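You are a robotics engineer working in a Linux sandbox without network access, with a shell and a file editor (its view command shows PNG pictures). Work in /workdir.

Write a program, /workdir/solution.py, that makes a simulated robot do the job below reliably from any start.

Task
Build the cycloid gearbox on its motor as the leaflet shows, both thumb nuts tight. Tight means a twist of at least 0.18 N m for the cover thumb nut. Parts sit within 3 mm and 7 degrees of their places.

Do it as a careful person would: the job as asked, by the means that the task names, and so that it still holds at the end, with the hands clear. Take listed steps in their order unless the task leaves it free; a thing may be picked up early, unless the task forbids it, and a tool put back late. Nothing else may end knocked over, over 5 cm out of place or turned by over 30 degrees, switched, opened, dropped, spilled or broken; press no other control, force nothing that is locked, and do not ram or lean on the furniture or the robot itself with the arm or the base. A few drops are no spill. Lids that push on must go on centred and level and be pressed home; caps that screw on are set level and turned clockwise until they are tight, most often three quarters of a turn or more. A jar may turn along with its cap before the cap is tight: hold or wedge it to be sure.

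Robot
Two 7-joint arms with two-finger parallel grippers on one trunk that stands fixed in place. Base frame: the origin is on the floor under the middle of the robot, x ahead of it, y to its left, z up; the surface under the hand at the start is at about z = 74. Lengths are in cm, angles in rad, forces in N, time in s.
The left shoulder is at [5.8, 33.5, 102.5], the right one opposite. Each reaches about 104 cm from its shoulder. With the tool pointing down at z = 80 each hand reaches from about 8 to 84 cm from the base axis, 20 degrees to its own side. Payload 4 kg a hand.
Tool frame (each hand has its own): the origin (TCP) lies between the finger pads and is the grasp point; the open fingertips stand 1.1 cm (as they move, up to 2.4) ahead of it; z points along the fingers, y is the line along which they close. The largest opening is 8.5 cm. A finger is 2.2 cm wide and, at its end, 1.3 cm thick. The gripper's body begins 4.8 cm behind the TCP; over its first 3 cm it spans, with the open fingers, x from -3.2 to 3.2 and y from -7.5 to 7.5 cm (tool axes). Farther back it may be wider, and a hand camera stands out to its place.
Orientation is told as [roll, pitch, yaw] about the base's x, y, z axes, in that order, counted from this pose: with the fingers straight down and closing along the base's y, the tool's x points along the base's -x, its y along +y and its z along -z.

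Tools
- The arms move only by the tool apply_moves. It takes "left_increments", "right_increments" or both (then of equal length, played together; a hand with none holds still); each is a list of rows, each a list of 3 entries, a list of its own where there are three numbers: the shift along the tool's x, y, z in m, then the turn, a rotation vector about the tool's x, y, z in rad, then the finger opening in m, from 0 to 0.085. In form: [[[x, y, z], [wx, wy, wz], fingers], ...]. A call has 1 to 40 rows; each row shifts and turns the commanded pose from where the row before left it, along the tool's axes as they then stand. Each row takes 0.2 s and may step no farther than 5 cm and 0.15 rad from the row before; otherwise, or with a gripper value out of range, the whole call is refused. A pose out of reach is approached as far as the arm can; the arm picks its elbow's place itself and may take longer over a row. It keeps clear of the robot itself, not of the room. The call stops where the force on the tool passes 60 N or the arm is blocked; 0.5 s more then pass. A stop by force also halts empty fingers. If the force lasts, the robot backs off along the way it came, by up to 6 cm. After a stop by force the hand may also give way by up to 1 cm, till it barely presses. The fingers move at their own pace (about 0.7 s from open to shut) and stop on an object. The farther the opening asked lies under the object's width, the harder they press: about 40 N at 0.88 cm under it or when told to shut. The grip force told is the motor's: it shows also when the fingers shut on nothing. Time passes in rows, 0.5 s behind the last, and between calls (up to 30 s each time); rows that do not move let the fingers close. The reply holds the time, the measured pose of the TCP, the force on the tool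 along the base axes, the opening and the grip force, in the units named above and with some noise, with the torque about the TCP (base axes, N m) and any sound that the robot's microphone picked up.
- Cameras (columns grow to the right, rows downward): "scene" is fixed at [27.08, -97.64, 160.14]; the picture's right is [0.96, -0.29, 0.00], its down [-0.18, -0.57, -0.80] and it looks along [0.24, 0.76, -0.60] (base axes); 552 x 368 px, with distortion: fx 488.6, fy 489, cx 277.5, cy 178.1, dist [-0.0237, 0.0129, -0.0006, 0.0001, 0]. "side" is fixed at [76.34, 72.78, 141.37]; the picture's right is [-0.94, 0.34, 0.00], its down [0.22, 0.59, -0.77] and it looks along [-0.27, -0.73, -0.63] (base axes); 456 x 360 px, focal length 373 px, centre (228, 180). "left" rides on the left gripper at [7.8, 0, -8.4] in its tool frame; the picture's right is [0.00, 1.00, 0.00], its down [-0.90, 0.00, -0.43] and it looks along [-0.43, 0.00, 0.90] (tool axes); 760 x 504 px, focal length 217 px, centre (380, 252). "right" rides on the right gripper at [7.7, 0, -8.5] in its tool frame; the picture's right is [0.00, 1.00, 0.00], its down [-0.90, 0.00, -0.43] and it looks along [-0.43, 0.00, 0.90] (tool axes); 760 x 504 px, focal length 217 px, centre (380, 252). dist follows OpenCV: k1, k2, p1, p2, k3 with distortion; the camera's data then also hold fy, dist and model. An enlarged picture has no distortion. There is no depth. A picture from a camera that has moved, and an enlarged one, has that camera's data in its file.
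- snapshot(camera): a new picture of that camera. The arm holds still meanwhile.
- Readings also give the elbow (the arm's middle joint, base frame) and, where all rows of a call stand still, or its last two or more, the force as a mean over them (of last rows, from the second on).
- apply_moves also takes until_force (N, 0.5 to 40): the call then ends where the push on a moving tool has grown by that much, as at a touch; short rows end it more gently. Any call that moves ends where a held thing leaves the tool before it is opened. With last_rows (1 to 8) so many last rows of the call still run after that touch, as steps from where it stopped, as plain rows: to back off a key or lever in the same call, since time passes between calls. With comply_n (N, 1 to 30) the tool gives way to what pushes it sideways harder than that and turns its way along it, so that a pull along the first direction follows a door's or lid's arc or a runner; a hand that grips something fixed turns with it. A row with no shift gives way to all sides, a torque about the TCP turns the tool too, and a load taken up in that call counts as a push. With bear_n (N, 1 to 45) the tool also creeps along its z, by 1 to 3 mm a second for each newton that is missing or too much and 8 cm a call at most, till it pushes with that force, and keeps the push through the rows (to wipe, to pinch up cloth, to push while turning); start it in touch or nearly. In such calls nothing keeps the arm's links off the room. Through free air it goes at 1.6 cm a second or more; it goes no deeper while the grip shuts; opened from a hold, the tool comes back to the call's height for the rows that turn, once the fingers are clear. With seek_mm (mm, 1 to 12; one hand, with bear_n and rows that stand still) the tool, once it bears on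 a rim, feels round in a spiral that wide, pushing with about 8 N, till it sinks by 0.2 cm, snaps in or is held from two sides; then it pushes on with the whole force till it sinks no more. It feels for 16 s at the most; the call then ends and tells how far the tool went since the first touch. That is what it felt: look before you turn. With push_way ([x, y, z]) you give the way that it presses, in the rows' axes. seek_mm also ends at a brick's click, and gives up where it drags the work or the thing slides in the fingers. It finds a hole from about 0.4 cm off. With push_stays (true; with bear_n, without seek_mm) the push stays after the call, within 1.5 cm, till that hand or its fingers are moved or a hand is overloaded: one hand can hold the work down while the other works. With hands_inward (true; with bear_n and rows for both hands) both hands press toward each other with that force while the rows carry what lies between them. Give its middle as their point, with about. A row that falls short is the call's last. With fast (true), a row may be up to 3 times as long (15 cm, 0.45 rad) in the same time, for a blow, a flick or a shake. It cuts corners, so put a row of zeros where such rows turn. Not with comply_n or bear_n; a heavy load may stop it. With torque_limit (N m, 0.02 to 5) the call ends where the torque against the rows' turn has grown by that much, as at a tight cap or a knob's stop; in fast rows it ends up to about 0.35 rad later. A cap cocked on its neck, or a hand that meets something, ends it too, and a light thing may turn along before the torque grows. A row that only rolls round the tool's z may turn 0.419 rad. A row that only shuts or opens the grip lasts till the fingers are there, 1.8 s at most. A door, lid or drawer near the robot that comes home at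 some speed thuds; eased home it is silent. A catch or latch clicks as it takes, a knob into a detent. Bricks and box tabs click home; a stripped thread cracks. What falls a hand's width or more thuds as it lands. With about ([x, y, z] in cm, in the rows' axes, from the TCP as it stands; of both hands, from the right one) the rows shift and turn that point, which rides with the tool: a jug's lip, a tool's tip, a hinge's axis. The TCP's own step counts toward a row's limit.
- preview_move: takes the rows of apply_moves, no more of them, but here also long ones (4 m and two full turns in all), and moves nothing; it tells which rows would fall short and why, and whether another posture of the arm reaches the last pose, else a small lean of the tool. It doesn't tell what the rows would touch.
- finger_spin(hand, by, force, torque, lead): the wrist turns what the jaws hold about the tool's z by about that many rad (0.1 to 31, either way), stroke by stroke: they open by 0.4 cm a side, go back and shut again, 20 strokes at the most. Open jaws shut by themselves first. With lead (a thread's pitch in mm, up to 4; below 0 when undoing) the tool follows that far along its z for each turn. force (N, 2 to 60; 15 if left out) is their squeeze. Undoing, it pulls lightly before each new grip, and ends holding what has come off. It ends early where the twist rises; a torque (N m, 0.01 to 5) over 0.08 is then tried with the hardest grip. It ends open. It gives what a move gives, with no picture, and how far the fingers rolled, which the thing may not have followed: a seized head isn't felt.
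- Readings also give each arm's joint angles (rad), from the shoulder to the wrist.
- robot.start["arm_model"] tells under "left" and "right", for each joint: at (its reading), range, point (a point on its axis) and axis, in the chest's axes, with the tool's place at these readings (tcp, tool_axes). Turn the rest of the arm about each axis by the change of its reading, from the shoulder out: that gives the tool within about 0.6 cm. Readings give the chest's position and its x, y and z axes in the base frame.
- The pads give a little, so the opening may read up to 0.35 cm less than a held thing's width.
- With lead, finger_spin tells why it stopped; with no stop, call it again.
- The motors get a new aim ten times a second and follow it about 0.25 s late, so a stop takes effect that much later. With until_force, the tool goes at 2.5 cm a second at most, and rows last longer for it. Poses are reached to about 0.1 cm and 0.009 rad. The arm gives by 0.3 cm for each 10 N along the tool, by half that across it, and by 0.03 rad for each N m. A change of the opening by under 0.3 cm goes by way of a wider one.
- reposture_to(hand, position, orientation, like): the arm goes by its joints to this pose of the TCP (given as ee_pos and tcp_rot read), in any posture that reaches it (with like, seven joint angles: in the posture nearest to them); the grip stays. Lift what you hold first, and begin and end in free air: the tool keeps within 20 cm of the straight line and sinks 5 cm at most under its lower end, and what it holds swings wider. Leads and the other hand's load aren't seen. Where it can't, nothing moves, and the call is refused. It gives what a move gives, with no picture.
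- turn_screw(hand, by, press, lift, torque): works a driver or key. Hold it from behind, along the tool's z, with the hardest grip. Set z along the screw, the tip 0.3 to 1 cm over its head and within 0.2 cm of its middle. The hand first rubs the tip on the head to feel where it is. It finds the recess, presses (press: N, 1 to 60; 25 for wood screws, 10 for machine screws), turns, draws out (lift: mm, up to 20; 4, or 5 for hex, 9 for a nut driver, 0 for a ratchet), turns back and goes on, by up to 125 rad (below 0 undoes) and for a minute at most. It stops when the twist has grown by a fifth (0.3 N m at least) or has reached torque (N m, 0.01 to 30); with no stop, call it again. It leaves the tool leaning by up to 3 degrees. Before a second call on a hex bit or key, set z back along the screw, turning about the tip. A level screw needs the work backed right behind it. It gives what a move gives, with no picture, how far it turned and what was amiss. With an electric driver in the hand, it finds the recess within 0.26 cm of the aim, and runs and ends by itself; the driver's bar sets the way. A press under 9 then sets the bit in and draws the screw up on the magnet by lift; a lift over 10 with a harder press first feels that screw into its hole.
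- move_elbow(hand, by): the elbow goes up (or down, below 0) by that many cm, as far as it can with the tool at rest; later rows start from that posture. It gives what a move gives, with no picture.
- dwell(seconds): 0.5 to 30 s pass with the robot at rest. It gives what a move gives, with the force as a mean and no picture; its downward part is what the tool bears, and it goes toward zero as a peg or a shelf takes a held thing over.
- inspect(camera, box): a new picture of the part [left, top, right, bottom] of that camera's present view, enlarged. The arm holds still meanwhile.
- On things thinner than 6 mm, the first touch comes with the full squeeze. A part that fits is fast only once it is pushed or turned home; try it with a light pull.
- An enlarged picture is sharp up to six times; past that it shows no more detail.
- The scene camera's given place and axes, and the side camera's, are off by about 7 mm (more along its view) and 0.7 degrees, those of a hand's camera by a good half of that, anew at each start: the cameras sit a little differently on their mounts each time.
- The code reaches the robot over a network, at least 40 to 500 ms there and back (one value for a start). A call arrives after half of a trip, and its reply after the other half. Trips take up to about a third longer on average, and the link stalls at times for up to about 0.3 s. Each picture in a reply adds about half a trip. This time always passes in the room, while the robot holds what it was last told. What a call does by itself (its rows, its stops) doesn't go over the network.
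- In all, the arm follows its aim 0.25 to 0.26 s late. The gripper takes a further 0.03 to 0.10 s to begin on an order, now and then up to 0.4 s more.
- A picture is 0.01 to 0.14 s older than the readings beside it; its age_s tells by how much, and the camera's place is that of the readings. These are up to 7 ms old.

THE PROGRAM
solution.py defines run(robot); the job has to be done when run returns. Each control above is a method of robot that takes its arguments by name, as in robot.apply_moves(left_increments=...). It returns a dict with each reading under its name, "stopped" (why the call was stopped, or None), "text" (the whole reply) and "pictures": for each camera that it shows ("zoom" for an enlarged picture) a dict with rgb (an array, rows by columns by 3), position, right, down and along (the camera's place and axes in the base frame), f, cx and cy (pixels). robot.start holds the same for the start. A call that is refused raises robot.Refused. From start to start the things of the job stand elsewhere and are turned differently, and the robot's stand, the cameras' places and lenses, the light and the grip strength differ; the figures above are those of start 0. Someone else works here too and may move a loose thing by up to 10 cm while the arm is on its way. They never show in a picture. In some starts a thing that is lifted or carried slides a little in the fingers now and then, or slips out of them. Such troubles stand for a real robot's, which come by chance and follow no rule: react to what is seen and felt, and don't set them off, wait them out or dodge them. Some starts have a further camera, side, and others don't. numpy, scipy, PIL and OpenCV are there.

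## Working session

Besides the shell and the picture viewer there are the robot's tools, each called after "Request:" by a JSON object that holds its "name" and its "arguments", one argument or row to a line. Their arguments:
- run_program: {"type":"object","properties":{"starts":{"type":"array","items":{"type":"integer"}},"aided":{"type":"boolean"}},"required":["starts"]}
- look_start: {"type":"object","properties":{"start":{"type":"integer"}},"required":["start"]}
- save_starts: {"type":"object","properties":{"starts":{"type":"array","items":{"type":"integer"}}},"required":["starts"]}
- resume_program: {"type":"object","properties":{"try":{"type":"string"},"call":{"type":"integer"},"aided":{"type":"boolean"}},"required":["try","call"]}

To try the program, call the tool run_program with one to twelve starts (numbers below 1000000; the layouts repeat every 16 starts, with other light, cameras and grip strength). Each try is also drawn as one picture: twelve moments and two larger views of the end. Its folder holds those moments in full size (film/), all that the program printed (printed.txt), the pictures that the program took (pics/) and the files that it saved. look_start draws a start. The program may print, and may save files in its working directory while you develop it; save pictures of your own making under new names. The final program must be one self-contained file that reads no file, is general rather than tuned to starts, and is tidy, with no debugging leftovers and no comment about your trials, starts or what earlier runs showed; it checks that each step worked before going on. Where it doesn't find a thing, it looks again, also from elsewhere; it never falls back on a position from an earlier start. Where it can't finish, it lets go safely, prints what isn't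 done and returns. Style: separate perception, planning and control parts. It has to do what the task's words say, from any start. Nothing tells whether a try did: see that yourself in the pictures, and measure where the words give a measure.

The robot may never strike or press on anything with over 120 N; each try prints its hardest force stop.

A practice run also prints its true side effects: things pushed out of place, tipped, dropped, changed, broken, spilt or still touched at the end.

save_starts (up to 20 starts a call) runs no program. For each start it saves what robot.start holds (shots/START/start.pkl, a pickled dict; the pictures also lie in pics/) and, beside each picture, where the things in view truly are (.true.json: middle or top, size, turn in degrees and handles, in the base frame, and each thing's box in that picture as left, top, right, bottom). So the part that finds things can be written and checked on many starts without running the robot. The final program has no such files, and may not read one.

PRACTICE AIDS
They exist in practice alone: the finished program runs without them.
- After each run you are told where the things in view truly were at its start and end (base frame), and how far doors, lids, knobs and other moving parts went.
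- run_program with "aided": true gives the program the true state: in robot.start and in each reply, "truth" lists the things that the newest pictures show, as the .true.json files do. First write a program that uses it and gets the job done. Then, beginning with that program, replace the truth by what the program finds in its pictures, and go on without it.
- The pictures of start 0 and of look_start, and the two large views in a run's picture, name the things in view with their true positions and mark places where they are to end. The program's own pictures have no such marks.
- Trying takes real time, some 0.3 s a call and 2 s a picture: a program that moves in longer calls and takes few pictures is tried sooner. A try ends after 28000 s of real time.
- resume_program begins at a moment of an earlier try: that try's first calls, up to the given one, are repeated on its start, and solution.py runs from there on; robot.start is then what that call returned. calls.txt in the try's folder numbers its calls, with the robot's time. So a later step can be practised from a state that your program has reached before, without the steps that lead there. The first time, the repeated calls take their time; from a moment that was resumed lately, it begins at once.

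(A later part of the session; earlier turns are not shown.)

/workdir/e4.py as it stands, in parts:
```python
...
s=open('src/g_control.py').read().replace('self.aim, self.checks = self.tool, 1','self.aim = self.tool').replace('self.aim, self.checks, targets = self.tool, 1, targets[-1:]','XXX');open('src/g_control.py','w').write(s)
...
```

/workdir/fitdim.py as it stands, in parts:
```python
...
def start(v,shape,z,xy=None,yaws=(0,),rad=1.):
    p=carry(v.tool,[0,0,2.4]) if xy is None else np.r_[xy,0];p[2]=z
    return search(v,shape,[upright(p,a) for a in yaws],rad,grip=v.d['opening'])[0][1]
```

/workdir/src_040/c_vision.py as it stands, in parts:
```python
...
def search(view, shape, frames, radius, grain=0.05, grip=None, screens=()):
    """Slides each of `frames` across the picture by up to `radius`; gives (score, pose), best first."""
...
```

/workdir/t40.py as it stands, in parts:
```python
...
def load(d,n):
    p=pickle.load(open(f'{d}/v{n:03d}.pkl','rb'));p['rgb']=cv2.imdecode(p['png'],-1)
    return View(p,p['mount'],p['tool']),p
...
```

```bash
cd /workdir && python3 - <<'EOF'
import re
t=open('runs/041_start37/replies.txt').read()
for m in re.finditer(r'^\[(\d+)\] (\w+).*?(?=^\[\d+\] |\Z)',t,re.S|re.M):
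    n=int(m[1])
    if n in(3,60,70,71,86,117,130,131,132,135,140,150,158,165,168,169,170,171,172,180,196,200,206,217,218,219,220,230,245):
        j=re.search(r'right.joint angles: (\[.*?\])',m[0]);e=re.search(r'right.elbow: (\[.*?\])',m[0]);p=re.search(r'right.ee.pos: (\[.*?\])',m[0]);r=re.search(r'right.tcp.rot: (\[.*?\])',m[0])
        print(n,m[2],j and j[1],e and e[1],p and p[1],r and r[1])
    if n==172: s=m[0]
print(s[:700])
import pickle
st=pickle.load(open('shots/14/start.pkl','rb'));print(st['arm_model']['right']['range'])
EOF
```

```text
3 apply_moves [-0.298, 0.417, -0.408, 1.288, 0.161, 1.468, 0.035] [21.86, -38.28, 141.14] [53.03, -34.77, 107.01] [-0.002, 0.002, -3.012]
60 apply_moves [-0.497, 0.009, -0.204, 1.745, 0.003, 1.381, 0.293] [5.52, -33.43, 144.97] [35.94, -41.96, 107.89] [0.004, 0.007, -3.14]
70 apply_moves [0.478, 1.037, -0.515, 1.07, 0.483, 1.143, 0.253] [38.25, -16.75, 124.21] [54.03, 7.21, 80.53] [0.0, 0.001, -1.916]
71 apply_moves [1.25, 1.473, 0.766, 1.695, -0.443, -1.012, -0.819] [19.65, 6.48, 106.19] [66.74, 12.46, 79.0] [-0.845, 1.379, 2.765]
117 apply_moves [0.531, 1.005, -0.429, 1.11, 0.412, 1.108, 0.258] [36.97, -15.6, 125.15] [52.57, 7.62, 80.41] [0.007, -0.005, -1.918]
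130 apply_moves [0.515, 1.0, -0.45, 1.124, 0.428, 1.1, 0.248] [36.98, -16.21, 125.21] [52.54, 7.47, 80.52] [0.004, 0.002, -1.92]
131 apply_moves [1.072, 1.911, 1.428, 1.773, -0.14, -0.553, -1.297] [25.75, 1.0, 87.42] [78.77, -25.99, 79.92] [1.178, 1.108, -2.117]
132 apply_moves [1.072, 1.84, 1.456, 1.843, -0.105, -0.627, -1.276] [26.26, 1.7, 90.66] [78.48, -25.74, 84.77] [1.249, 1.128, -2.033]
135 apply_moves [0.079, 1.319, 1.159, 0.873, 2.037, -1.428, -2.515] [46.8, -30.72, 112.17] [70.6, -50.98, 76.57] [0.007, 0.002, 3.06]
150 apply_moves [0.171, 1.087, 1.244, 1.597, 1.878, -1.183, -1.984] [43.24, -27.67, 121.34] [58.4, -57.05, 81.31] [0.0, 0.201, 2.967]
158 apply_moves [1.084, 1.049, 1.175, 1.667, 1.702, -0.534, -1.244] [24.04, -1.04, 122.76] [70.97, -12.3, 86.78] [0.686, 0.164, -1.829]
165 apply_moves [0.719, 1.18, 1.258, 0.728, 2.061, -1.665, -2.735] [36.15, -8.0, 117.75] [67.45, -6.87, 89.48] [0.002, 0.0, -2.706]
169 apply_moves [0.679, 1.274, 1.63, 1.004, 1.794, -1.777, -3.065] [38.28, -8.33, 114.32] [67.24, -19.32, 89.05] [0.0, 0.0, 2.86]
170 apply_moves [0.67, 1.354, 1.806, 1.004, 1.634, -1.883, -3.061] [39.25, -8.39, 110.77] [67.22, -19.3, 89.04] [0.0, 0.0, 2.854]
171 apply_moves [0.67, 1.328, 1.777, 0.993, 1.667, -1.874, -3.058] [38.99, -8.44, 111.77] [67.16, -19.2, 89.79] [0.0, 0.0, 2.862]
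172 apply_moves [0.667, 1.318, 1.778, 0.979, 1.674, -1.881, -3.065] [39.13, -8.62, 112.57] [67.17, -19.26, 90.5] [0.0, 0.0, 2.862]
180 apply_moves [0.63, 1.241, 1.95, 0.881, 1.59, -2.051, -3.053] [39.25, -10.54, 115.54] [66.21, -19.28, 98.99] [-0.007, 0.018, 2.913]
196 apply_moves [0.618, 1.002, 1.826, 0.754, 1.785, -2.059, -3.054] [36.04, -13.41, 124.39] [64.4, -20.44, 110.2] [-0.028, 0.082, 2.962]
206 apply_moves [0.766, 1.279, 1.459, 1.25, 1.651, -1.196, -2.159] [36.26, -5.69, 114.15] [76.92, -18.78, 84.92] [0.175, 0.395, -2.635]
218 apply_moves [0.527, 1.33, 1.747, 0.864, 1.644, -1.854, -3.056] [42.15, -13.43, 111.8] [70.54, -24.49, 89.32] [0.0, 0.007, 2.859]
219 apply_moves [0.527, 1.321, 1.721, 0.86, 1.667, -1.841, -3.058] [42.07, -13.42, 112.28] [70.6, -24.32, 89.27] [0.0, 0.005, 2.861]
220 apply_moves [0.527, 1.307, 1.723, 0.85, 1.674, -1.85, -3.065] [41.83, -13.71, 112.83] [70.49, -24.26, 90.12] [0.0, 0.007, 2.861]
230 apply_moves [0.517, 1.222, 1.765, 0.754, 1.695, -1.941, -3.06] [41.29, -14.34, 116.14] [69.62, -23.38, 96.46] [0.014, 0.01, 2.927]
245 apply_moves [0.517, 0.881, 1.621, 0.642, 1.986, -2.056, -3.053] [35.26, -17.5, 128.73] [63.55, -25.04, 114.18] [-0.004, 0.077, 2.967]
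[172] apply_moves {'right_increments': 6}
clock: 455.2
left_ee_pos: [36.04, 42.0, 107.86]
left_tcp_rot: [0.002, -0.002, -3.142]
left_contact_force: [-0.2, -0.4, -0.1]
left_wrist_torque: [-0.02, 0.0, 0.0]
left_opening: 8.52
left_grip_force: 0.1
left_joint angles: [-0.117, 0.007, 0.183, 1.747, -0.002, 1.389, 0.298]
left_elbow: [6.46, 33.5, 144.18]
right_ee_pos: [67.17, -19.26, 90.5]
right_tcp_rot: [0.0, 0.0, 2.862]
right_contact_force: [-0.1, 0.7, -0.7]
right_wrist_torque: [0.01, 0.04, 0.0]
right_opening: 8.53
right_grip_force: 0.1
right_joint angles: [0.667, 1.318, 1.778, 0.979, 1.674, -1.881, -3.065]
right_elbow: [39.13, -8.62, 112.57]
right hand out of reach, approached as far as the arm ca
[[-3.05433, 3.05433], [-2.19911, 2.19911], [-3.05433, 3.05433], [0.03491, 2.53073], [-3.05433, 3.05433], [-2.04204, 2.04204], [-3.05433, 3.05433]]
```

```bash
cd /workdir; ls; wc -l src/*; cat mk.sh final.sh
```

```text
__pycache__
an1.py
an2.py
an3.py
an4.py
an5.py
an6.py
an7.py
an8.py
benches.pkl
cal0.npy
cal1.npy
dbg.py
dev.py
e1.py
e2.py
e3.py
e4.py
e5.py
e6.py
e7.py
ed.py
final.sh
fitdim.py
geo.py
holds.py
lg.sh
lib0.py
m.png
m45.png
mk.sh
mont.py
mos.py
pics
probe.py
probe_cam.py
probe_drop.py
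probe_edge.py
probe_lat.py
probe_map.py
probe_nut.py
probe_play.py
probe_twist.py
probe_undo.py
runs
shots
show.py
show2.py
solution.py
src
src_027
src_028
src_029
src_031
src_033
src_035
src_036
src_039
src_040
start0
t1.py
t10.py
t11.py
t12.py
t13.py
t14.py
t15.py
t16.py
t17.py
t18.py
t19.py
t2.py
t20.py
t21.py
t22.py
t23.py
t24.py
t25.py
t26.py
t27.py
t28.py
t29.py
t3.py
t30.py
t31.py
t32.py
t33.py
t34.py
t35.py
t36.py
t37.py
t38.py
t39.py
t4.py
t40.py
t41.py
t42.py
t43.pkl
t43.py
t44.py
t45.py
t46.out
t46.py
t47.py
t48.py
t49.py
t5.py
t50.py
t51.py
t52.py
t6.py
t7.py
t8.py
t9.py
v
    94 src/a_geometry.py
   271 src/b_shapes.py
   343 src/c_vision.py
   317 src/d_survey.py
    87 src/e_reach.py
   397 src/f_plan.py
   275 src/g_control.py
   363 src/h_job.py
  2147 total
#!/bin/bash
cat src/[a-h]_*.py dbg.py ${1:-probe.py} > solution.py; python3 -m py_compile solution.py && python3 -m pyflakes solution.py 2>/dev/null | head
#!/bin/bash
cat src/[a-h]_*.py | grep -v '# DBG$' | python3 -c "import sys;sys.stdout.write(sys.stdin.read().rstrip()+'\n')" > solution.py
python3 -m py_compile solution.py; python3 -m pyflakes solution.py; awk 'length>120{print FILENAME": "FNR": "length}' solution.py; grep -n 'log(\|dbg\|DBG\|_time' solution.py
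```

```bash
cd /workdir; cat src/g_control.py
```

```text
# ======================================================================================
# Control: one hand's moves, grip and camera
# ======================================================================================

LEFT_THE_TOOL = "left the tool"
HOVER = 4.0
NUT_TORQUE = 0.3


class Unfinished(Exception):
    """The job cannot go on."""


class Trouble(Exception):
    """A step did not work; the job decides whether to try it again."""


class Lost(Trouble):
    """A thing is not where it should be."""

    def __init__(self, thing, how):
        super().__init__(f"the {thing.kind.name} {how}")
        self.thing = thing


class Hand:
    def __init__(self, robot, side):
        self.robot, self.side = robot, side
        self.reach = Reach(side, robot.start)
        self.take_in(robot.start)
        self.aim = self.tool
        self.grip = min(self.opening, 8.5)
        lens = robot.start["pictures"][side]
        self.lens = {key: lens[key] for key in ("f", "cx", "cy")}
        self.size = np.array(lens["rgb"].shape[1::-1])
        self.camera_on_tool = inverse(self.tool) @ stated_camera(lens)
        self.mount = np.zeros(6)
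        self.housing = self.wood_tone = None
        self.held = self.hold = None

    def take_in(self, reply):
        self.reply = reply  # DBG
        rotation = Rotation.from_euler("xyz", reply[self.side + "_tcp_rot"]).as_matrix()
        self.tool = pose(reply[self.side + "_ee_pos"], rotation @ FINGERS_DOWN)
        self.force = np.array(reply[self.side + "_contact_force"], float)
        self.opening = reply[self.side + "_opening"]
        self.last_joint = reply[self.side + "_joint angles"][6]
        return reply

    def ask(self, control, **arguments):
        try:
            return getattr(self.robot, control)(**arguments)
        except self.robot.Refused as refusal:
            self.aim = self.tool
            raise Trouble(f"{control} was refused: {refusal}") from None

    def call(self, control, **arguments):
        """Uses a control that moves the hand by itself."""
        reply = self.take_in(self.ask(control, hand=self.side, **arguments))
        self.aim = self.tool
        return reply

    def grips(self, thing):
        return abs(self.opening - thing.width) < 0.55

    def play(self, poses, grip=None, **options):
        """Sends the hand through `poses`, a row each; gives why it stopped, or None."""
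        self.grip = self.grip if grip is None else float(np.clip(grip, 0, 8.5))
        for first in range(0, len(poses), 40):
            rows, start = [], self.tool
            for target in poses[first:first + 40]:
                step = inverse(self.aim) @ target
                rows.append([(step[:3, 3] / 100).tolist(), turn_vector(step[:3, :3]).tolist(), self.grip / 100])
                self.aim = target
            reply = self.take_in(self.ask("apply_moves", **{self.side + "_increments": rows}, **options))
            if reply["stopped"] and 'as much as was asked' not in reply["stopped"]: log('STOP', reply["stopped"], self.opening, self.tool[:3, 3])  # DBG
            if 'sound' in reply['text'] or 'heard' in reply['text']: log('SOUND', reply['text'][-200:])  # DBG
            if reply["stopped"] and "until_force" in options and distance(self.aim, self.tool) < 0.3:
                self.aim = raised(self.aim, self.tool[2, 3] - self.aim[2, 3])
            elif reply["stopped"]:
                self.aim = self.tool
            if self.held and (not self.grips(self.held) or LEFT_THE_TOOL in (reply["stopped"] or "")):
                lost, self.held = self.held, None
                lost.frame = shifted(self.part, (start - self.tool)[:3, 3] / 2)
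                raise Lost(lost, "has slipped out of the fingers")
            if reply["stopped"]:
                return reply["stopped"]
        return None

    def path(self, targets, pace, turn_pace=0.14):
        """Rows to each of `targets` in turn."""
        by_joint = self.reach.middle_yaw(self.aim) - self.reach.sign * self.last_joint
        poses, yaw = [], by_joint + wrap(tool_angles(self.aim)[0] - by_joint)
        for start, end in zip([self.aim, *targets], targets):
            leg, yaw = self.reach.between(start, end, yaw, pace, turn_pace)
            poses += leg
        return poses

    def error(self, target):
        return norm(target[:3, 3] - self.tool[:3, 3]), norm(turn_vector(target[:3, :3] @ self.tool[:3, :3].T))

    def move(self, *targets, grip=None, pace=4.5):
        """Moves through free air, and lets the arm come to rest."""
        for limits in ((0.35, 0.015), (0.8, 0.05)):
            stop = self.play(self.path(targets, pace) + 3 * [targets[-1]], grip)
            if stop and LEFT_THE_TOOL not in stop:
                raise Trouble(f"the {self.side} hand was stopped: {stop}")
            shift, angle = self.error(targets[-1])
            log('    moved', (self.tool - self.aim)[:3, 3], round(angle, 3))  # DBG
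            self.aim = self.tool
            if shift < limits[0] and angle < limits[1]:
                return
            targets = targets if stop else targets[-1:]
        raise Trouble(f"the {self.side} hand fell {shift:.1f} cm and {angle:.2f} rad short")

    def settle(self, target):
        """The joints creep for a while after a move, so it corrects them till the hand stays at `target`."""
        for _ in range(3):
            self.move(target, pace=0.7)
            if distance(self.tool, target) < 0.06:
                return

    def trim(self, target, within=0.07, tries=4):
        """Corrects the last fraction of a millimetre."""
        for _ in range(tries):
            miss = target[:3, 3] - self.tool[:3, 3]
            if norm(miss[:2]) < within and abs(miss[2]) < 0.1:
                break
            self.play([shifted(self.aim, 0.7 * miss)])

    def lower(self, target, force, pace=0.5):
        """Moves gently until it is there or touches something; tells whether it touched."""
        return self.play(self.path([target], pace), until_force=force) is not None

    @property
    def part(self):
        """The pose of what it holds."""
        return self.tool @ inverse(self.hold)

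    def tap(self, target, start, end, force=3):
        """Rises to `start` over `target`, and comes down gently to `end` or till it touches."""
        above = raised(target, start)
        depths = np.cumsum(np.r_[5 * [0.12], 30 * [0.3]])
        rows = [raised(self.aim, above[2, 3] - self.aim[2, 3]), above, above]
        rows += [raised(above, -depth) for depth in depths[depths < start - end]] + [raised(target, end)]
        self.play(rows, until_force=force)
        self.aim = shifted(self.aim, (self.tool - self.aim)[:3, 3] * [0.45, 0.45, 0])

    def points(self, opening):
        """The gripper and what it holds, in the tool's frame."""
        load = [carry(inverse(self.hold), self.held.kind.skin[0])] if self.held else []
        return np.vstack([gripper_points(round(opening, 1)), gripper_points(round(self.opening, 1))] + load)

    def set_grip(self, opening):
        self.play([self.aim], opening)

    def view_from(self, tool):
        """The camera's whole view, without a picture, with the hand at `tool`."""
        camera = tool @ self.camera_on_tool
        picture = dict(self.lens, rgb=np.empty((*self.size[::-1], 0)), position=camera[:3, 3],
                       right=camera[:3, 0], down=camera[:3, 1], along=camera[:3, 2])
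        return View(picture, self.mount, tool)

    def picture(self, middle, zoom):
        half = self.size / (2 * zoom)
        middle = np.clip(middle, half, self.size - half)
        box = [float(edge) for edge in (*(middle - half), *(middle + half))]
        picture = self.ask("inspect", camera=self.side, box=box)["pictures"]["zoom"]
        return View(picture, self.mount, stated_camera(picture) @ inverse(self.camera_on_tool))

    def look(self, points):
        """An enlarged picture that just holds `points`."""
        pixels = self.view_from(self.tool).project(np.reshape(points, (-1, 3)))
        low, high = pixels.min(0), pixels.max(0)
        zoom = np.clip(np.min(self.size / np.maximum(high - low, 1)), 1, 6)
        return self.picture((low + high) / 2, zoom)

    def let_go(self, opening):
        self.held = None
        self.set_grip(opening)

    def lift(self):
        self.move(self.reach.drawn_in(raised(self.aim, HOVER)), pace=1.5)

    def check_hold(self):
        """Measures how the part sits in the fingers."""
        kind, frame = self.held.kind, self.part
        view = self.look(carry(frame, kind.surround(0.6)))
        score, found = fit_in_hand(view, kind, frame, self.opening)
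        d = lambda f: np.r_[self.tool[:3, :3].T @ (f[:3, 3] - frame[:3, 3]), self.tool[:3, :3].T @ turn_vector(f[:3, :3] @ frame[:3, :3].T)]  # DBG
        log('hold', view.n, f'{score:.2f}', d(found), self.opening, 'abs', carry(inverse(self.tool), found[:3, 3]))  # DBG
        dbg_held(self, found)  # DBG
        slide = (found - frame)[:3, 3] @ self.tool[:3, 0]
        if score < 0.45 or abs(slide) > 0.3 or lean_of(inverse(frame) @ found) > 0.045:
            raise Trouble(f"the {kind.name} has slid in the fingers")
        self.hold = inverse(found) @ self.tool


# ======================================================================================
# Control: putting a part in by feel
# ======================================================================================

HOME_WITHIN = {ROLLER: 0.4, FLANGE: 0.27, BEARING: 0.22}


def feed(hand, seat, level, middle):
    """Taps the part down, a little elsewhere each time, till it has gone in.

    The cover has to meet two studs at once, so it is also tried a little turned."""
    kind, finder = hand.held.kind, HoleFinder(middle, hand.tool[:3, 0])
    force, twist = 8 if kind in CAMS else 3, 0.0
    for count in range(20):
        if kind is COVER and level > 1 and count % 4 == 0:
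            finder, twist = HoleFinder(middle, hand.tool[:3, 0]), (0, -0.007, 0.007, -0.014, 0.014)[count // 4]
        aim = shifted(seat, finder.next_aim()) @ upright((0, 0, 0), twist) @ hand.hold
        hand.tap(aim, level + 0.3, 0 if kind is BEARING else -0.3, force)
        stop = hand.part[:3, 3] - seat[:3, 3]
        log('  tap', (aim @ inverse(hand.hold))[:2, 3] - seat[:2, 3], stop, hand.force, turn_vector(hand.part[:3, :3] @ seat[:3, :3].T))  # DBG
        if stop[2] < HOME_WITHIN.get(kind, 0.15):
            return
        if stop[2] < level - 0.4:
            finder, level = HoleFinder(stop, hand.tool[:3, 0]), stop[2]
            force = force if kind is ROLLER else 8
        finder.note(stop, hand.force)
        level = max(stop[2] for stop in finder.stops)
    raise Trouble(f"the {kind.name} does not go in")


def feed_roller(hand, seat, level):
    """Lowers a roller well clear of the discs, since a push on them turns the cams, and then finds its hole."""
    outward = unit((seat - hand.housing)[:3, 3] * [1, 1, 0])
    beside = shifted(seat, 0.25 * outward) @ hand.hold
    hand.move(raised(beside, level + 0.5), pace=0.7)
    if not hand.lower(raised(beside, ROLLER_DEPTH + 0.45), 3, 0.35):
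        level = ROLLER_DEPTH
        hand.settle(raised(shifted(beside, -0.1 * outward), level + 0.4))
    feed(hand, seat, level, 0.04 * outward)


def work_loose(hand):
    """Turns a disc to and fro while drawing it off its cam, so that the cam is not drawn along."""
    start = hand.aim @ inverse(hand.hold)
    hand.play([raised(start, 0.04 * row) @ upright((0, 0, 0), 0.14 * np.sin(row * np.pi / 2)) @ hand.hold
               for row in range(1, 33)])


def start_nut(hand, seat, level):
    """Sets a nut on its stud, till a light pull no longer lifts it."""
    finder = HoleFinder(np.zeros(3), hand.tool[:3, 0])
    for _ in range(20):
        hand.tap(shifted(seat, finder.next_aim()) @ hand.hold, level + 0.35, 0.0)
        finder.note(hand.part[:3, 3] - seat[:3, 3], hand.force)
        level = max(stop[2] for stop in finder.stops)
        log('  tap', finder.stops[-1], hand.force)  # DBG
        if hand.lower(raised(hand.aim, 0.45), 4, 0.15):
            hand.held = None
            return
    raise Trouble("the thumb nut does not take the thread")


def tighten(hand, seat):
    """Runs a nut down its stud; it is tight once the twist has been reached twice with the nut at the cover."""
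    grasp, height, tight = seat @ hand.hold, 0.55, 0
    for _ in range(12):
        reply = hand.call("finger_spin", by=0.6 * TAU if tight else 2.5 * TAU, force=15, torque=NUT_TORQUE, lead=1.0)
        hand.grip = hand.opening
        log('  spin', hand.part[:3, 3] - seat[:3, 3], reply['stopped'], reply['text'].split('fingers rolled')[1][:24].split())  # DBG
        height = max(0.0, height - 0.1 * reply["fingers rolled"] / TAU)
        tight += height < 0.25 and "torque asked for" in (reply["stopped"] or "")
        if tight == 2:
            return
        hand.move(shifted(hand.aim, seat[:3, 3] + (height + (grasp - seat)[2, 3]) * UP - hand.aim[:3, 3]))
    raise Unfinished("a thumb nut does not come tight")
```

```bash
cd /workdir; sed -n 1,420p src/h_job.py
```

```text
# ======================================================================================
# The job
# ======================================================================================

ELBOW_UP = [-0.5, 0.05, -0.3, 1.7, 0.0, 1.4, 0.3]
SURVEY = {"right": [(58, -34), (80, -34), (80, 0), (58, 0)], "left": [(58, 34), (80, 34)]}
CALIBRATION = [(0.0, 0.0, (3, 0, 18)), (1.2, 0.35, (0, 5, 12)), (2.3, 0.0, (0, 0, 10)), (1.8, -0.3, (8, -6, 15)),
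               (0.0, 0.0, (0, 0, 10)), (-1.2, -0.35, (0, -5, 12)), (-1.8, 0.3, (8, 6, 19)), (-2.3, 0.0, (0, 0, 10))]
THREE_SIDES = [(3, 8, 13), (13, 0, 13), (3, -8, 13)]


def rest_pose(hand):
    return tool_pose((36, 42 * hand.reach.sign, TABLE_HEIGHT + 34), np.pi)


class Job:
    def __init__(self, robot):
        self.hands = [Hand(robot, side) for side in SIDES]
        self.bench = Bench()
        self.active = None
        self.last_seen = {}
        self.tries = collections.Counter()

    # Getting about and looking

    def go(self, hand, goal, grip=None):
        """Takes a hand to `goal` over everything on the bench, once the other hand is out of the way."""
        if self.active not in (hand, None):
            self.go(self.active, rest_pose(self.active))
        self.active = hand
        self.adopt(hand)
        points = hand.points(hand.opening if grip is None else grip)
        way = route(hand, Room(self.bench, hand.held), goal, points)
        if way is None:
            raise Trouble(f"no free way for the {hand.side} hand")
        hand.move(*way, grip=grip)

    def adopt(self, hand):
        """Each arm has the housing a little elsewhere in its own readings."""
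        if hand.housing is not None:
            self.bench.housing, self.bench.table = hand.housing, hand.housing[2, 3] - PLATE_HEIGHT

    def hand_for(self, place):
        return min(self.hands, key=lambda hand: norm(hand.reach.shoulder[:2] - place[:2]) - 12 * (hand is self.active))

    def face(self, hand, point, spot, rolls=(0.0, 0.8, -0.8, 1.6, -1.6), lean=(0, 0, 0)):
        """Brings `point` to `spot` of the tool's frame, if there is a pose for that with room around it."""
        room = Room(self.bench)
        for tool in hand.reach.vantages(point, spot, rolls, lean):
            if room.clearance([tool], gripper_points(8.5))[0] > 0.6:
                self.go(hand, tool, 8.5)
                return True
        return False

    def wide_views(self, hand, places):
        """Views from high over `places`; a hand's first ones tell it the colour of the wood."""
        views = [hand.picture((380, 140), 1.8) for place in places
                 if self.face(hand, np.array([*place[:2], self.bench.table]), (5, 0, 33), (0.0,))]
        if views and hand.wood_tone is None:
            hand.wood_tone = commonest_tone(views)
        return [TopView(view, self.bench.table, hand.wood_tone) for view in views]

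    def begin(self):
        """Finds the things on the bench and calibrates both cameras on the housing."""
        for hand in self.hands:
            hand.call("reposture_to", position=rest_pose(hand)[:3, 3].tolist(), orientation=[0.0, 0.0, np.pi],
                      like=ELBOW_UP)
        for shift in ((0, 0), (-6, 11), (4, -11)):
            if self.bench.missing():
                self.bench.take_in([view for hand in self.hands
                                    for view in self.wide_views(hand, np.add(SURVEY[hand.side], shift))])
                log('missing', self.bench.missing())  # DBG
        if self.bench.housing is None or self.bench.rack is None:
            raise Trouble("not found: " + ", ".join(self.bench.missing()))
        for hand in self.hands[::-1]:
            if not (self.calibrate(hand, 0.0) or self.calibrate(hand, 0.3)):
                raise Trouble(f"the {hand.side} camera could not be calibrated")

    def calibrate(self, hand, twist):
        """Finds how the hand's camera sits on its mount, and the housing as this arm reads it."""
        middle = self.bench.housing[:3, 3]
        views = [hand.look(middle + ring(5.0, 12)) for roll, lean, spot in CALIBRATION
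                 if self.face(hand, middle, spot, (roll + twist,), lean * heading(hand.reach.bearing(middle)))]
        mount, housing, miss = calibrate(views, housing_shape(), self.bench.housing)
        log('calib', hand.side, len(views), mount, housing[:3, 3], yaw_of(housing), miss)  # DBG
        if miss < 1.5:
            hand.mount, hand.housing = mount, fit_flat([view.remount(mount) for view in views], housing)
            log('flat', yaw_of(hand.housing))  # DBG
            self.adopt(hand)
        return miss < 1.5

    def examine(self, hand, thing):
        """Measures a standing thing from close by."""
        kind, frame = thing.kind, upright((*thing.frame[:2, 3], self.bench.floor_of(thing)))
        view = hand.look(carry(frame, kind.surround(1.3)))
        score, frame = fit_standing(view, kind, frame, 1.5, hand.opening)
        log('examine', view.n, kind.name, f'{score:.2f}', frame[:3, 3], np.degrees(yaw_of(frame)).round(1))  # DBG
        if score < 0.55:
            self.bench.refuted.append(thing.frame)
            raise Lost(thing, "is not where it was")
        hub_up = kind is NUT and edge_score(view, NUT_HUB, frame, hand.opening) > 0.2
        thing.frame = frame @ kind.resting(np.pi) if hub_up else frame

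    def pin_down(self, kind, middle):
        """Looks from three sides for a part that lies any way up near `middle`; gives the score and the pose."""
        hand, radius = self.hand_for(middle), 3.3 + 0.2 * kind.radius
        area = middle + ring(radius + max(kind.radius, kind.height / 2) + 1, 12)
        views = [hand.look(area) for spot in THREE_SIDES if self.face(hand, middle, spot)]
        if len(views) < 2:
            return 0.0, None
        score, frame = locate(views, hand.wood_tone, kind, middle, radius, Room(self.bench))
        dbg_locate(self, views, kind, middle, radius, score, frame, hand.wood_tone)  # DBG
        return score, frame

    def likely_places(self, kind, place):
        """Where to look for a part that was last seen at `place`; the likeliest first."""
        def nearest_first(points):
            return sorted(points, key=lambda point: norm(point[:2] - place[:2]))

        def strays(spot):
            tops = self.wide_views(self.hand_for(spot), [spot])
            self.bench.take_in(tops, but=kind)
            dbg_wide(self, tops, kind)  # DBG
            return nearest_first(point for top in tops for point in self.bench.strays(top, kind))

        yield from strays(place)
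        yield np.array([*place[:2], self.bench.table + 2.3])
        hiding = nearest_first(self.bench.hiding_places())
        yield from (point for point in hiding if norm(point[:2] - place[:2]) < 10)
        for spot in nearest_first(np.vstack(list(SURVEY.values()))):
            yield from strays(spot)
        yield from hiding

    def look_for(self, kind):
        """Searches till a part shows plainly, or else takes the best that it has seen."""
        doubtful, plain = (0.42, 0.56) if kind is ROLLER else (0.55, 0.62)
        tried, best = [], (doubtful, None)
        for middle in self.likely_places(kind, self.last_seen.get(kind, self.bench.housing[:3, 3])):
            if all(norm(middle - other) > 2.0 for other in tried):
                tried.append(middle)
                best = max(best, self.pin_down(kind, middle), key=lambda fit: fit[0])
                if best[0] > plain:
                    break
        if best[1] is None:
            raise Unfinished(f"the {kind.name} is nowhere to be seen")
        self.bench.loose.append(Thing(kind, best[1]))

    # Taking and setting down

    def approach(self, thing, step):
        """Brings a hand over a thing, and measures it from there if it stands; gives the plan for it."""
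        near = None
        for _ in range(5):
            plan = make_plan(self.hands, self.bench, thing, step, near)
            if plan is None and step and self.bench.neighbour_of(thing):
                return self.approach(self.bench.neighbour_of(thing), None)
            if plan is None:
                raise Lost(thing, "cannot be taken as it lies")
            hand, hover = plan.hand, raised(plan.grasp, HOVER)
            log('plan', hand.side, plan.grip and tuple(plan.grip)[:2], plan.grasp[:3, 3], np.round(tool_angles(plan.grasp)[0], 2), tool_angles(plan.grasp)[1], None if plan.spot is None else (plan.spot[:2, 3], round(lean_of(plan.spot), 2)))  # DBG
            shift, angle = hand.error(hover)
            if near is hand and shift < 1.5 and angle < 0.3:
                return plan
            thing.width = (plan.grip or thing.kind).width
            self.go(hand, hover, open_for(thing))
            if not self.bench.floor_of(thing):
                return plan
            self.examine(hand, thing)
            near = hand
        raise Lost(thing, "keeps changing its place")

    def take(self, thing, step):
        """Picks a thing up, or what is in the way of that; gives the plan that it followed."""
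        plan = self.approach(thing, step)
        hand, thing, hover = plan.hand, plan.thing, raised(plan.grasp, HOVER)
        hand.move(hover, pace=1.0)
        if not hand.lower(plan.grasp, 6):
            hand.trim(plan.grasp)
        elif hand.error(plan.grasp)[0] > 0.25:
            self.bench.bumps.append(plan.grasp)
            raise Lost(thing, "could not be reached: the fingers met something")
        hand.set_grip(max(0, thing.width - 1.3))
        log('grip', hand.opening, hand.reply[hand.side + '_grip_force'], hand.force, hand.tool[:3, 3] - plan.grasp[:3, 3])  # DBG
        if not hand.grips(thing):
            raise Lost(thing, "did not come between the fingers")
        hand.held, hand.hold = thing, inverse(thing.frame if plan.frame is None else plan.frame) @ hand.tool
        if thing.kind in DISCS and norm((thing.frame - self.bench.housing)[:2, 3]) < 0.6:
            work_loose(hand)
        hand.move(hover, pace=1.5)
        return plan

    def set_down(self, hand, spot):
        thing, goal = hand.held, spot @ hand.hold
        self.go(hand, raised(goal, 2.0))
        touched = hand.lower(raised(goal, -0.9), 2, 0.25)
        log('down', hand.part[:3, 3] - spot[:3, 3], hand.force)  # DBG
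        if not touched or hand.tool[2, 3] - goal[2, 3] > 1.1:
            self.bench.bumps.append(goal)
            raise Trouble(f"the {thing.kind.name} does not meet the bench where it should")
        thing.frame = upright((*hand.part[:2, 3], self.bench.table), yaw_of(spot)) if lean_of(spot) < 1 else spot
        hand.let_go(open_for(thing))
        hand.lift()
        if lean_of(spot) > 1:
            raise Lost(thing, "may have rolled")

    def put_aside(self, hand):
        """Sets what the hand holds down on a free spot."""
        room, kind = Room(self.bench, hand.held), hand.held.kind
        spots = free_spots(room, kind, [hand], hand.part[:3, 3])
        for lean in (0.0, *kind.rests):
            spot = best_spot(hand, room, kind, hand.hold, open_for(hand.held), spots, lean)
            if spot is not None:
                return self.set_down(hand, spot)
        raise Unfinished(f"no place to set the {kind.name} down")

    # Putting in

    def line_up(self, hand, step):
        """Brings the part over its place; gives the pose of its seat."""
        for _ in range(2 if step.kind is FLANGE else 1):
            merit, seat = best_seat(hand, Room(self.bench, hand.held), step, hand.hold)
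            if not np.isfinite(merit):
                raise Trouble(f"no room for the fingers with the {step.kind.name}")
            self.go(hand, raised(seat, step.lead_in + 1.5) @ hand.hold)
            hand.check_hold()
        return seat

    def put_in(self, hand, step):
        """Puts what the hand holds into the gearbox; gives the pose of its seat."""
        thing, seat, middle = hand.held, self.line_up(hand, step), np.zeros(3)
        if thing.kind in (*DISCS, BEARING):
            middle = (self.bench.housing @ self.bench.fitted[-1].frame - seat)[:3, 3] * [1, 1, 0]
        if thing.kind is ROLLER:
            feed_roller(hand, seat, step.lead_in)
        else:
            hand.settle(raised(shifted(seat, middle), step.lead_in + 0.5) @ hand.hold)
            if thing.kind is NUT:
                start_nut(hand, seat, step.lead_in)
            else:
                feed(hand, seat, step.lead_in, middle)
        self.bench.loose.remove(thing)
        thing.frame = raised(inverse(self.bench.housing) @ seat, -step.drop)
        self.bench.fitted.append(thing)
        return seat

    def sees_in_place(self, hand, thing):
        """Measures where a part of the gearbox sits; tells whether that is its place."""
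        housing, kind = self.bench.housing, thing.kind
        view = hand.look(carry(housing @ thing.frame, kind.surround(0.3 * kind.radius)))
        screens = [(HOUSING.shape, housing)] + [(other.kind.shape, housing @ other.frame)
                                                for other in self.bench.fitted if other is not thing]
        score, frame = fit_standing(view, kind, housing @ thing.frame, 0.5, hand.opening, screens)
        frame = inverse(housing) @ frame
        log('fitted', view.n, kind.name, f'{score:.2f}', frame[:3, 3], np.degrees(wrap(yaw_of(frame) - np.pi * (kind in DISCS), kind.period or TAU)).round(1))  # DBG
        twist = wrap(yaw_of(frame) - yaw_of(thing.frame), kind.period) if kind.period else 0.0
        seen = score > 0.38 and distance(frame, thing.frame) < 0.28 and abs(twist) < 0.7
        if seen:
            thing.frame = frame
        return seen

    def confirm(self, hand, thing):
        """Looks at a part of the gearbox, from above too where the hand's own place does not do."""
        if thing.kind not in CAMS + DISCS and self.sees_in_place(hand, thing):
            return True
        point = carry(self.bench.housing @ thing.frame, thing.kind.shape.middle)
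        return any(self.face(hand, point, spot) and self.sees_in_place(hand, thing)
                   for spot in ((7.8, 0, 9), (3, 2, 9)))

    def check_work(self, hand, most_twist):
        """Looks at the part just fitted, and at the cam in a disc, which the disc may have pushed round.

        What does not sit right counts as not fitted, so its step is done again."""
        fitted = self.bench.fitted
        if not self.confirm(hand, fitted[-1]):
            lost = fitted.pop()
            self.last_seen[lost.kind] = (self.bench.housing @ lost.frame)[:3, 3]
        elif twist_of(fitted[-1]) > most_twist:
            self.bench.loosen(1)
        elif fitted[-1].kind in DISCS and (not self.confirm(hand, fitted[-2]) or twist_of(fitted[-2]) > most_twist):
            self.bench.loosen(2)

    # The steps

    def recover(self, trouble):
        """Gets the hand free and empty, and strikes what is lost from the bench."""
        hand = self.active
        log('TROUBLE', trouble, hand.tool[:3, 3], hand.opening)  # DBG
        if isinstance(trouble, Lost) and trouble.thing in self.bench.loose:
            self.bench.loose.remove(trouble.thing)
            self.last_seen[trouble.thing.kind] = carry(trouble.thing.frame, trouble.thing.kind.shape.middle)
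            hand.set_grip(open_for(trouble.thing))
        hand.lift()
        if hand.held:
            self.put_aside(hand)

    def fit(self, step):
        """Gets a part into the gearbox, by way of the bench where it must; gives the hand and the seat."""
        trouble, snags = None, collections.Counter()
        for _ in range(14):
            try:
                if trouble:
                    self.recover(trouble)
                    trouble = None
                while step.kind.name in self.bench.missing():
                    self.look_for(step.kind)
                place = self.bench.housing @ step.seat
                thing = min((thing for thing in self.bench.loose if thing.kind is step.kind),
                            key=lambda thing: (bool(self.bench.floor_of(thing)), distance(thing.frame, place)))
                plan = self.take(thing, step)
                if plan.spot is None:
                    return plan.hand, self.put_in(plan.hand, step)
                self.set_down(plan.hand, plan.spot)
            except Trouble as new_trouble:
                trouble = new_trouble
                snags[str(trouble)] += 1
                if snags[str(trouble)] > 3:
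                    break
        raise Unfinished(f"the {step.kind.name} could not be fitted: {trouble}")

    def do(self, step):
        """Makes one try at a step; the last tries may use up more of the tolerance."""
        number = len(self.bench.fitted)
        self.tries[number] += 1
        if self.tries[number] > 5:
            raise Unfinished(f"the {step.kind.name} does not sit in its place")
        hand, seat = self.fit(step)
        if step.kind is NUT:
            tighten(hand, seat)
            hand.lift()
        else:
            hand.let_go(release_for(step.kind))
            hand.lift()
            self.check_work(hand, 0.065 + 0.01 * self.tries[number])

    def withdraw(self):
        """Sets down what is still held, and takes the hand clear."""
        hand = self.active
        for _ in range(3 if hand else 0):
            try:
                if hand.held:
                    hand.lift()
                    self.put_aside(hand)
                self.go(hand, rest_pose(hand))
                break
            except (Trouble, Unfinished) as trouble:
                print(trouble)


def run(robot):
    job, steps, done = Job(robot), STEPS, 0
    try:
        job.begin()
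        steps = ordered_steps(job.hands, job.bench)
        while done < len(steps):
            log('== step', done, round(_time.time() - _T0))  # DBG
            job.do(steps[done])
            done = len(job.bench.fitted)
        log('DONE', round(_time.time() - _T0))  # DBG
        print("The gearbox is built and both thumb nuts are tight.")
    except (Trouble, Unfinished) as trouble:
        log('GAVE UP', trouble)  # DBG
        print(f"Stopped: {trouble}. Not done: {', '.join(step.kind.name for step in steps[done:])}.")
    job.withdraw()
```

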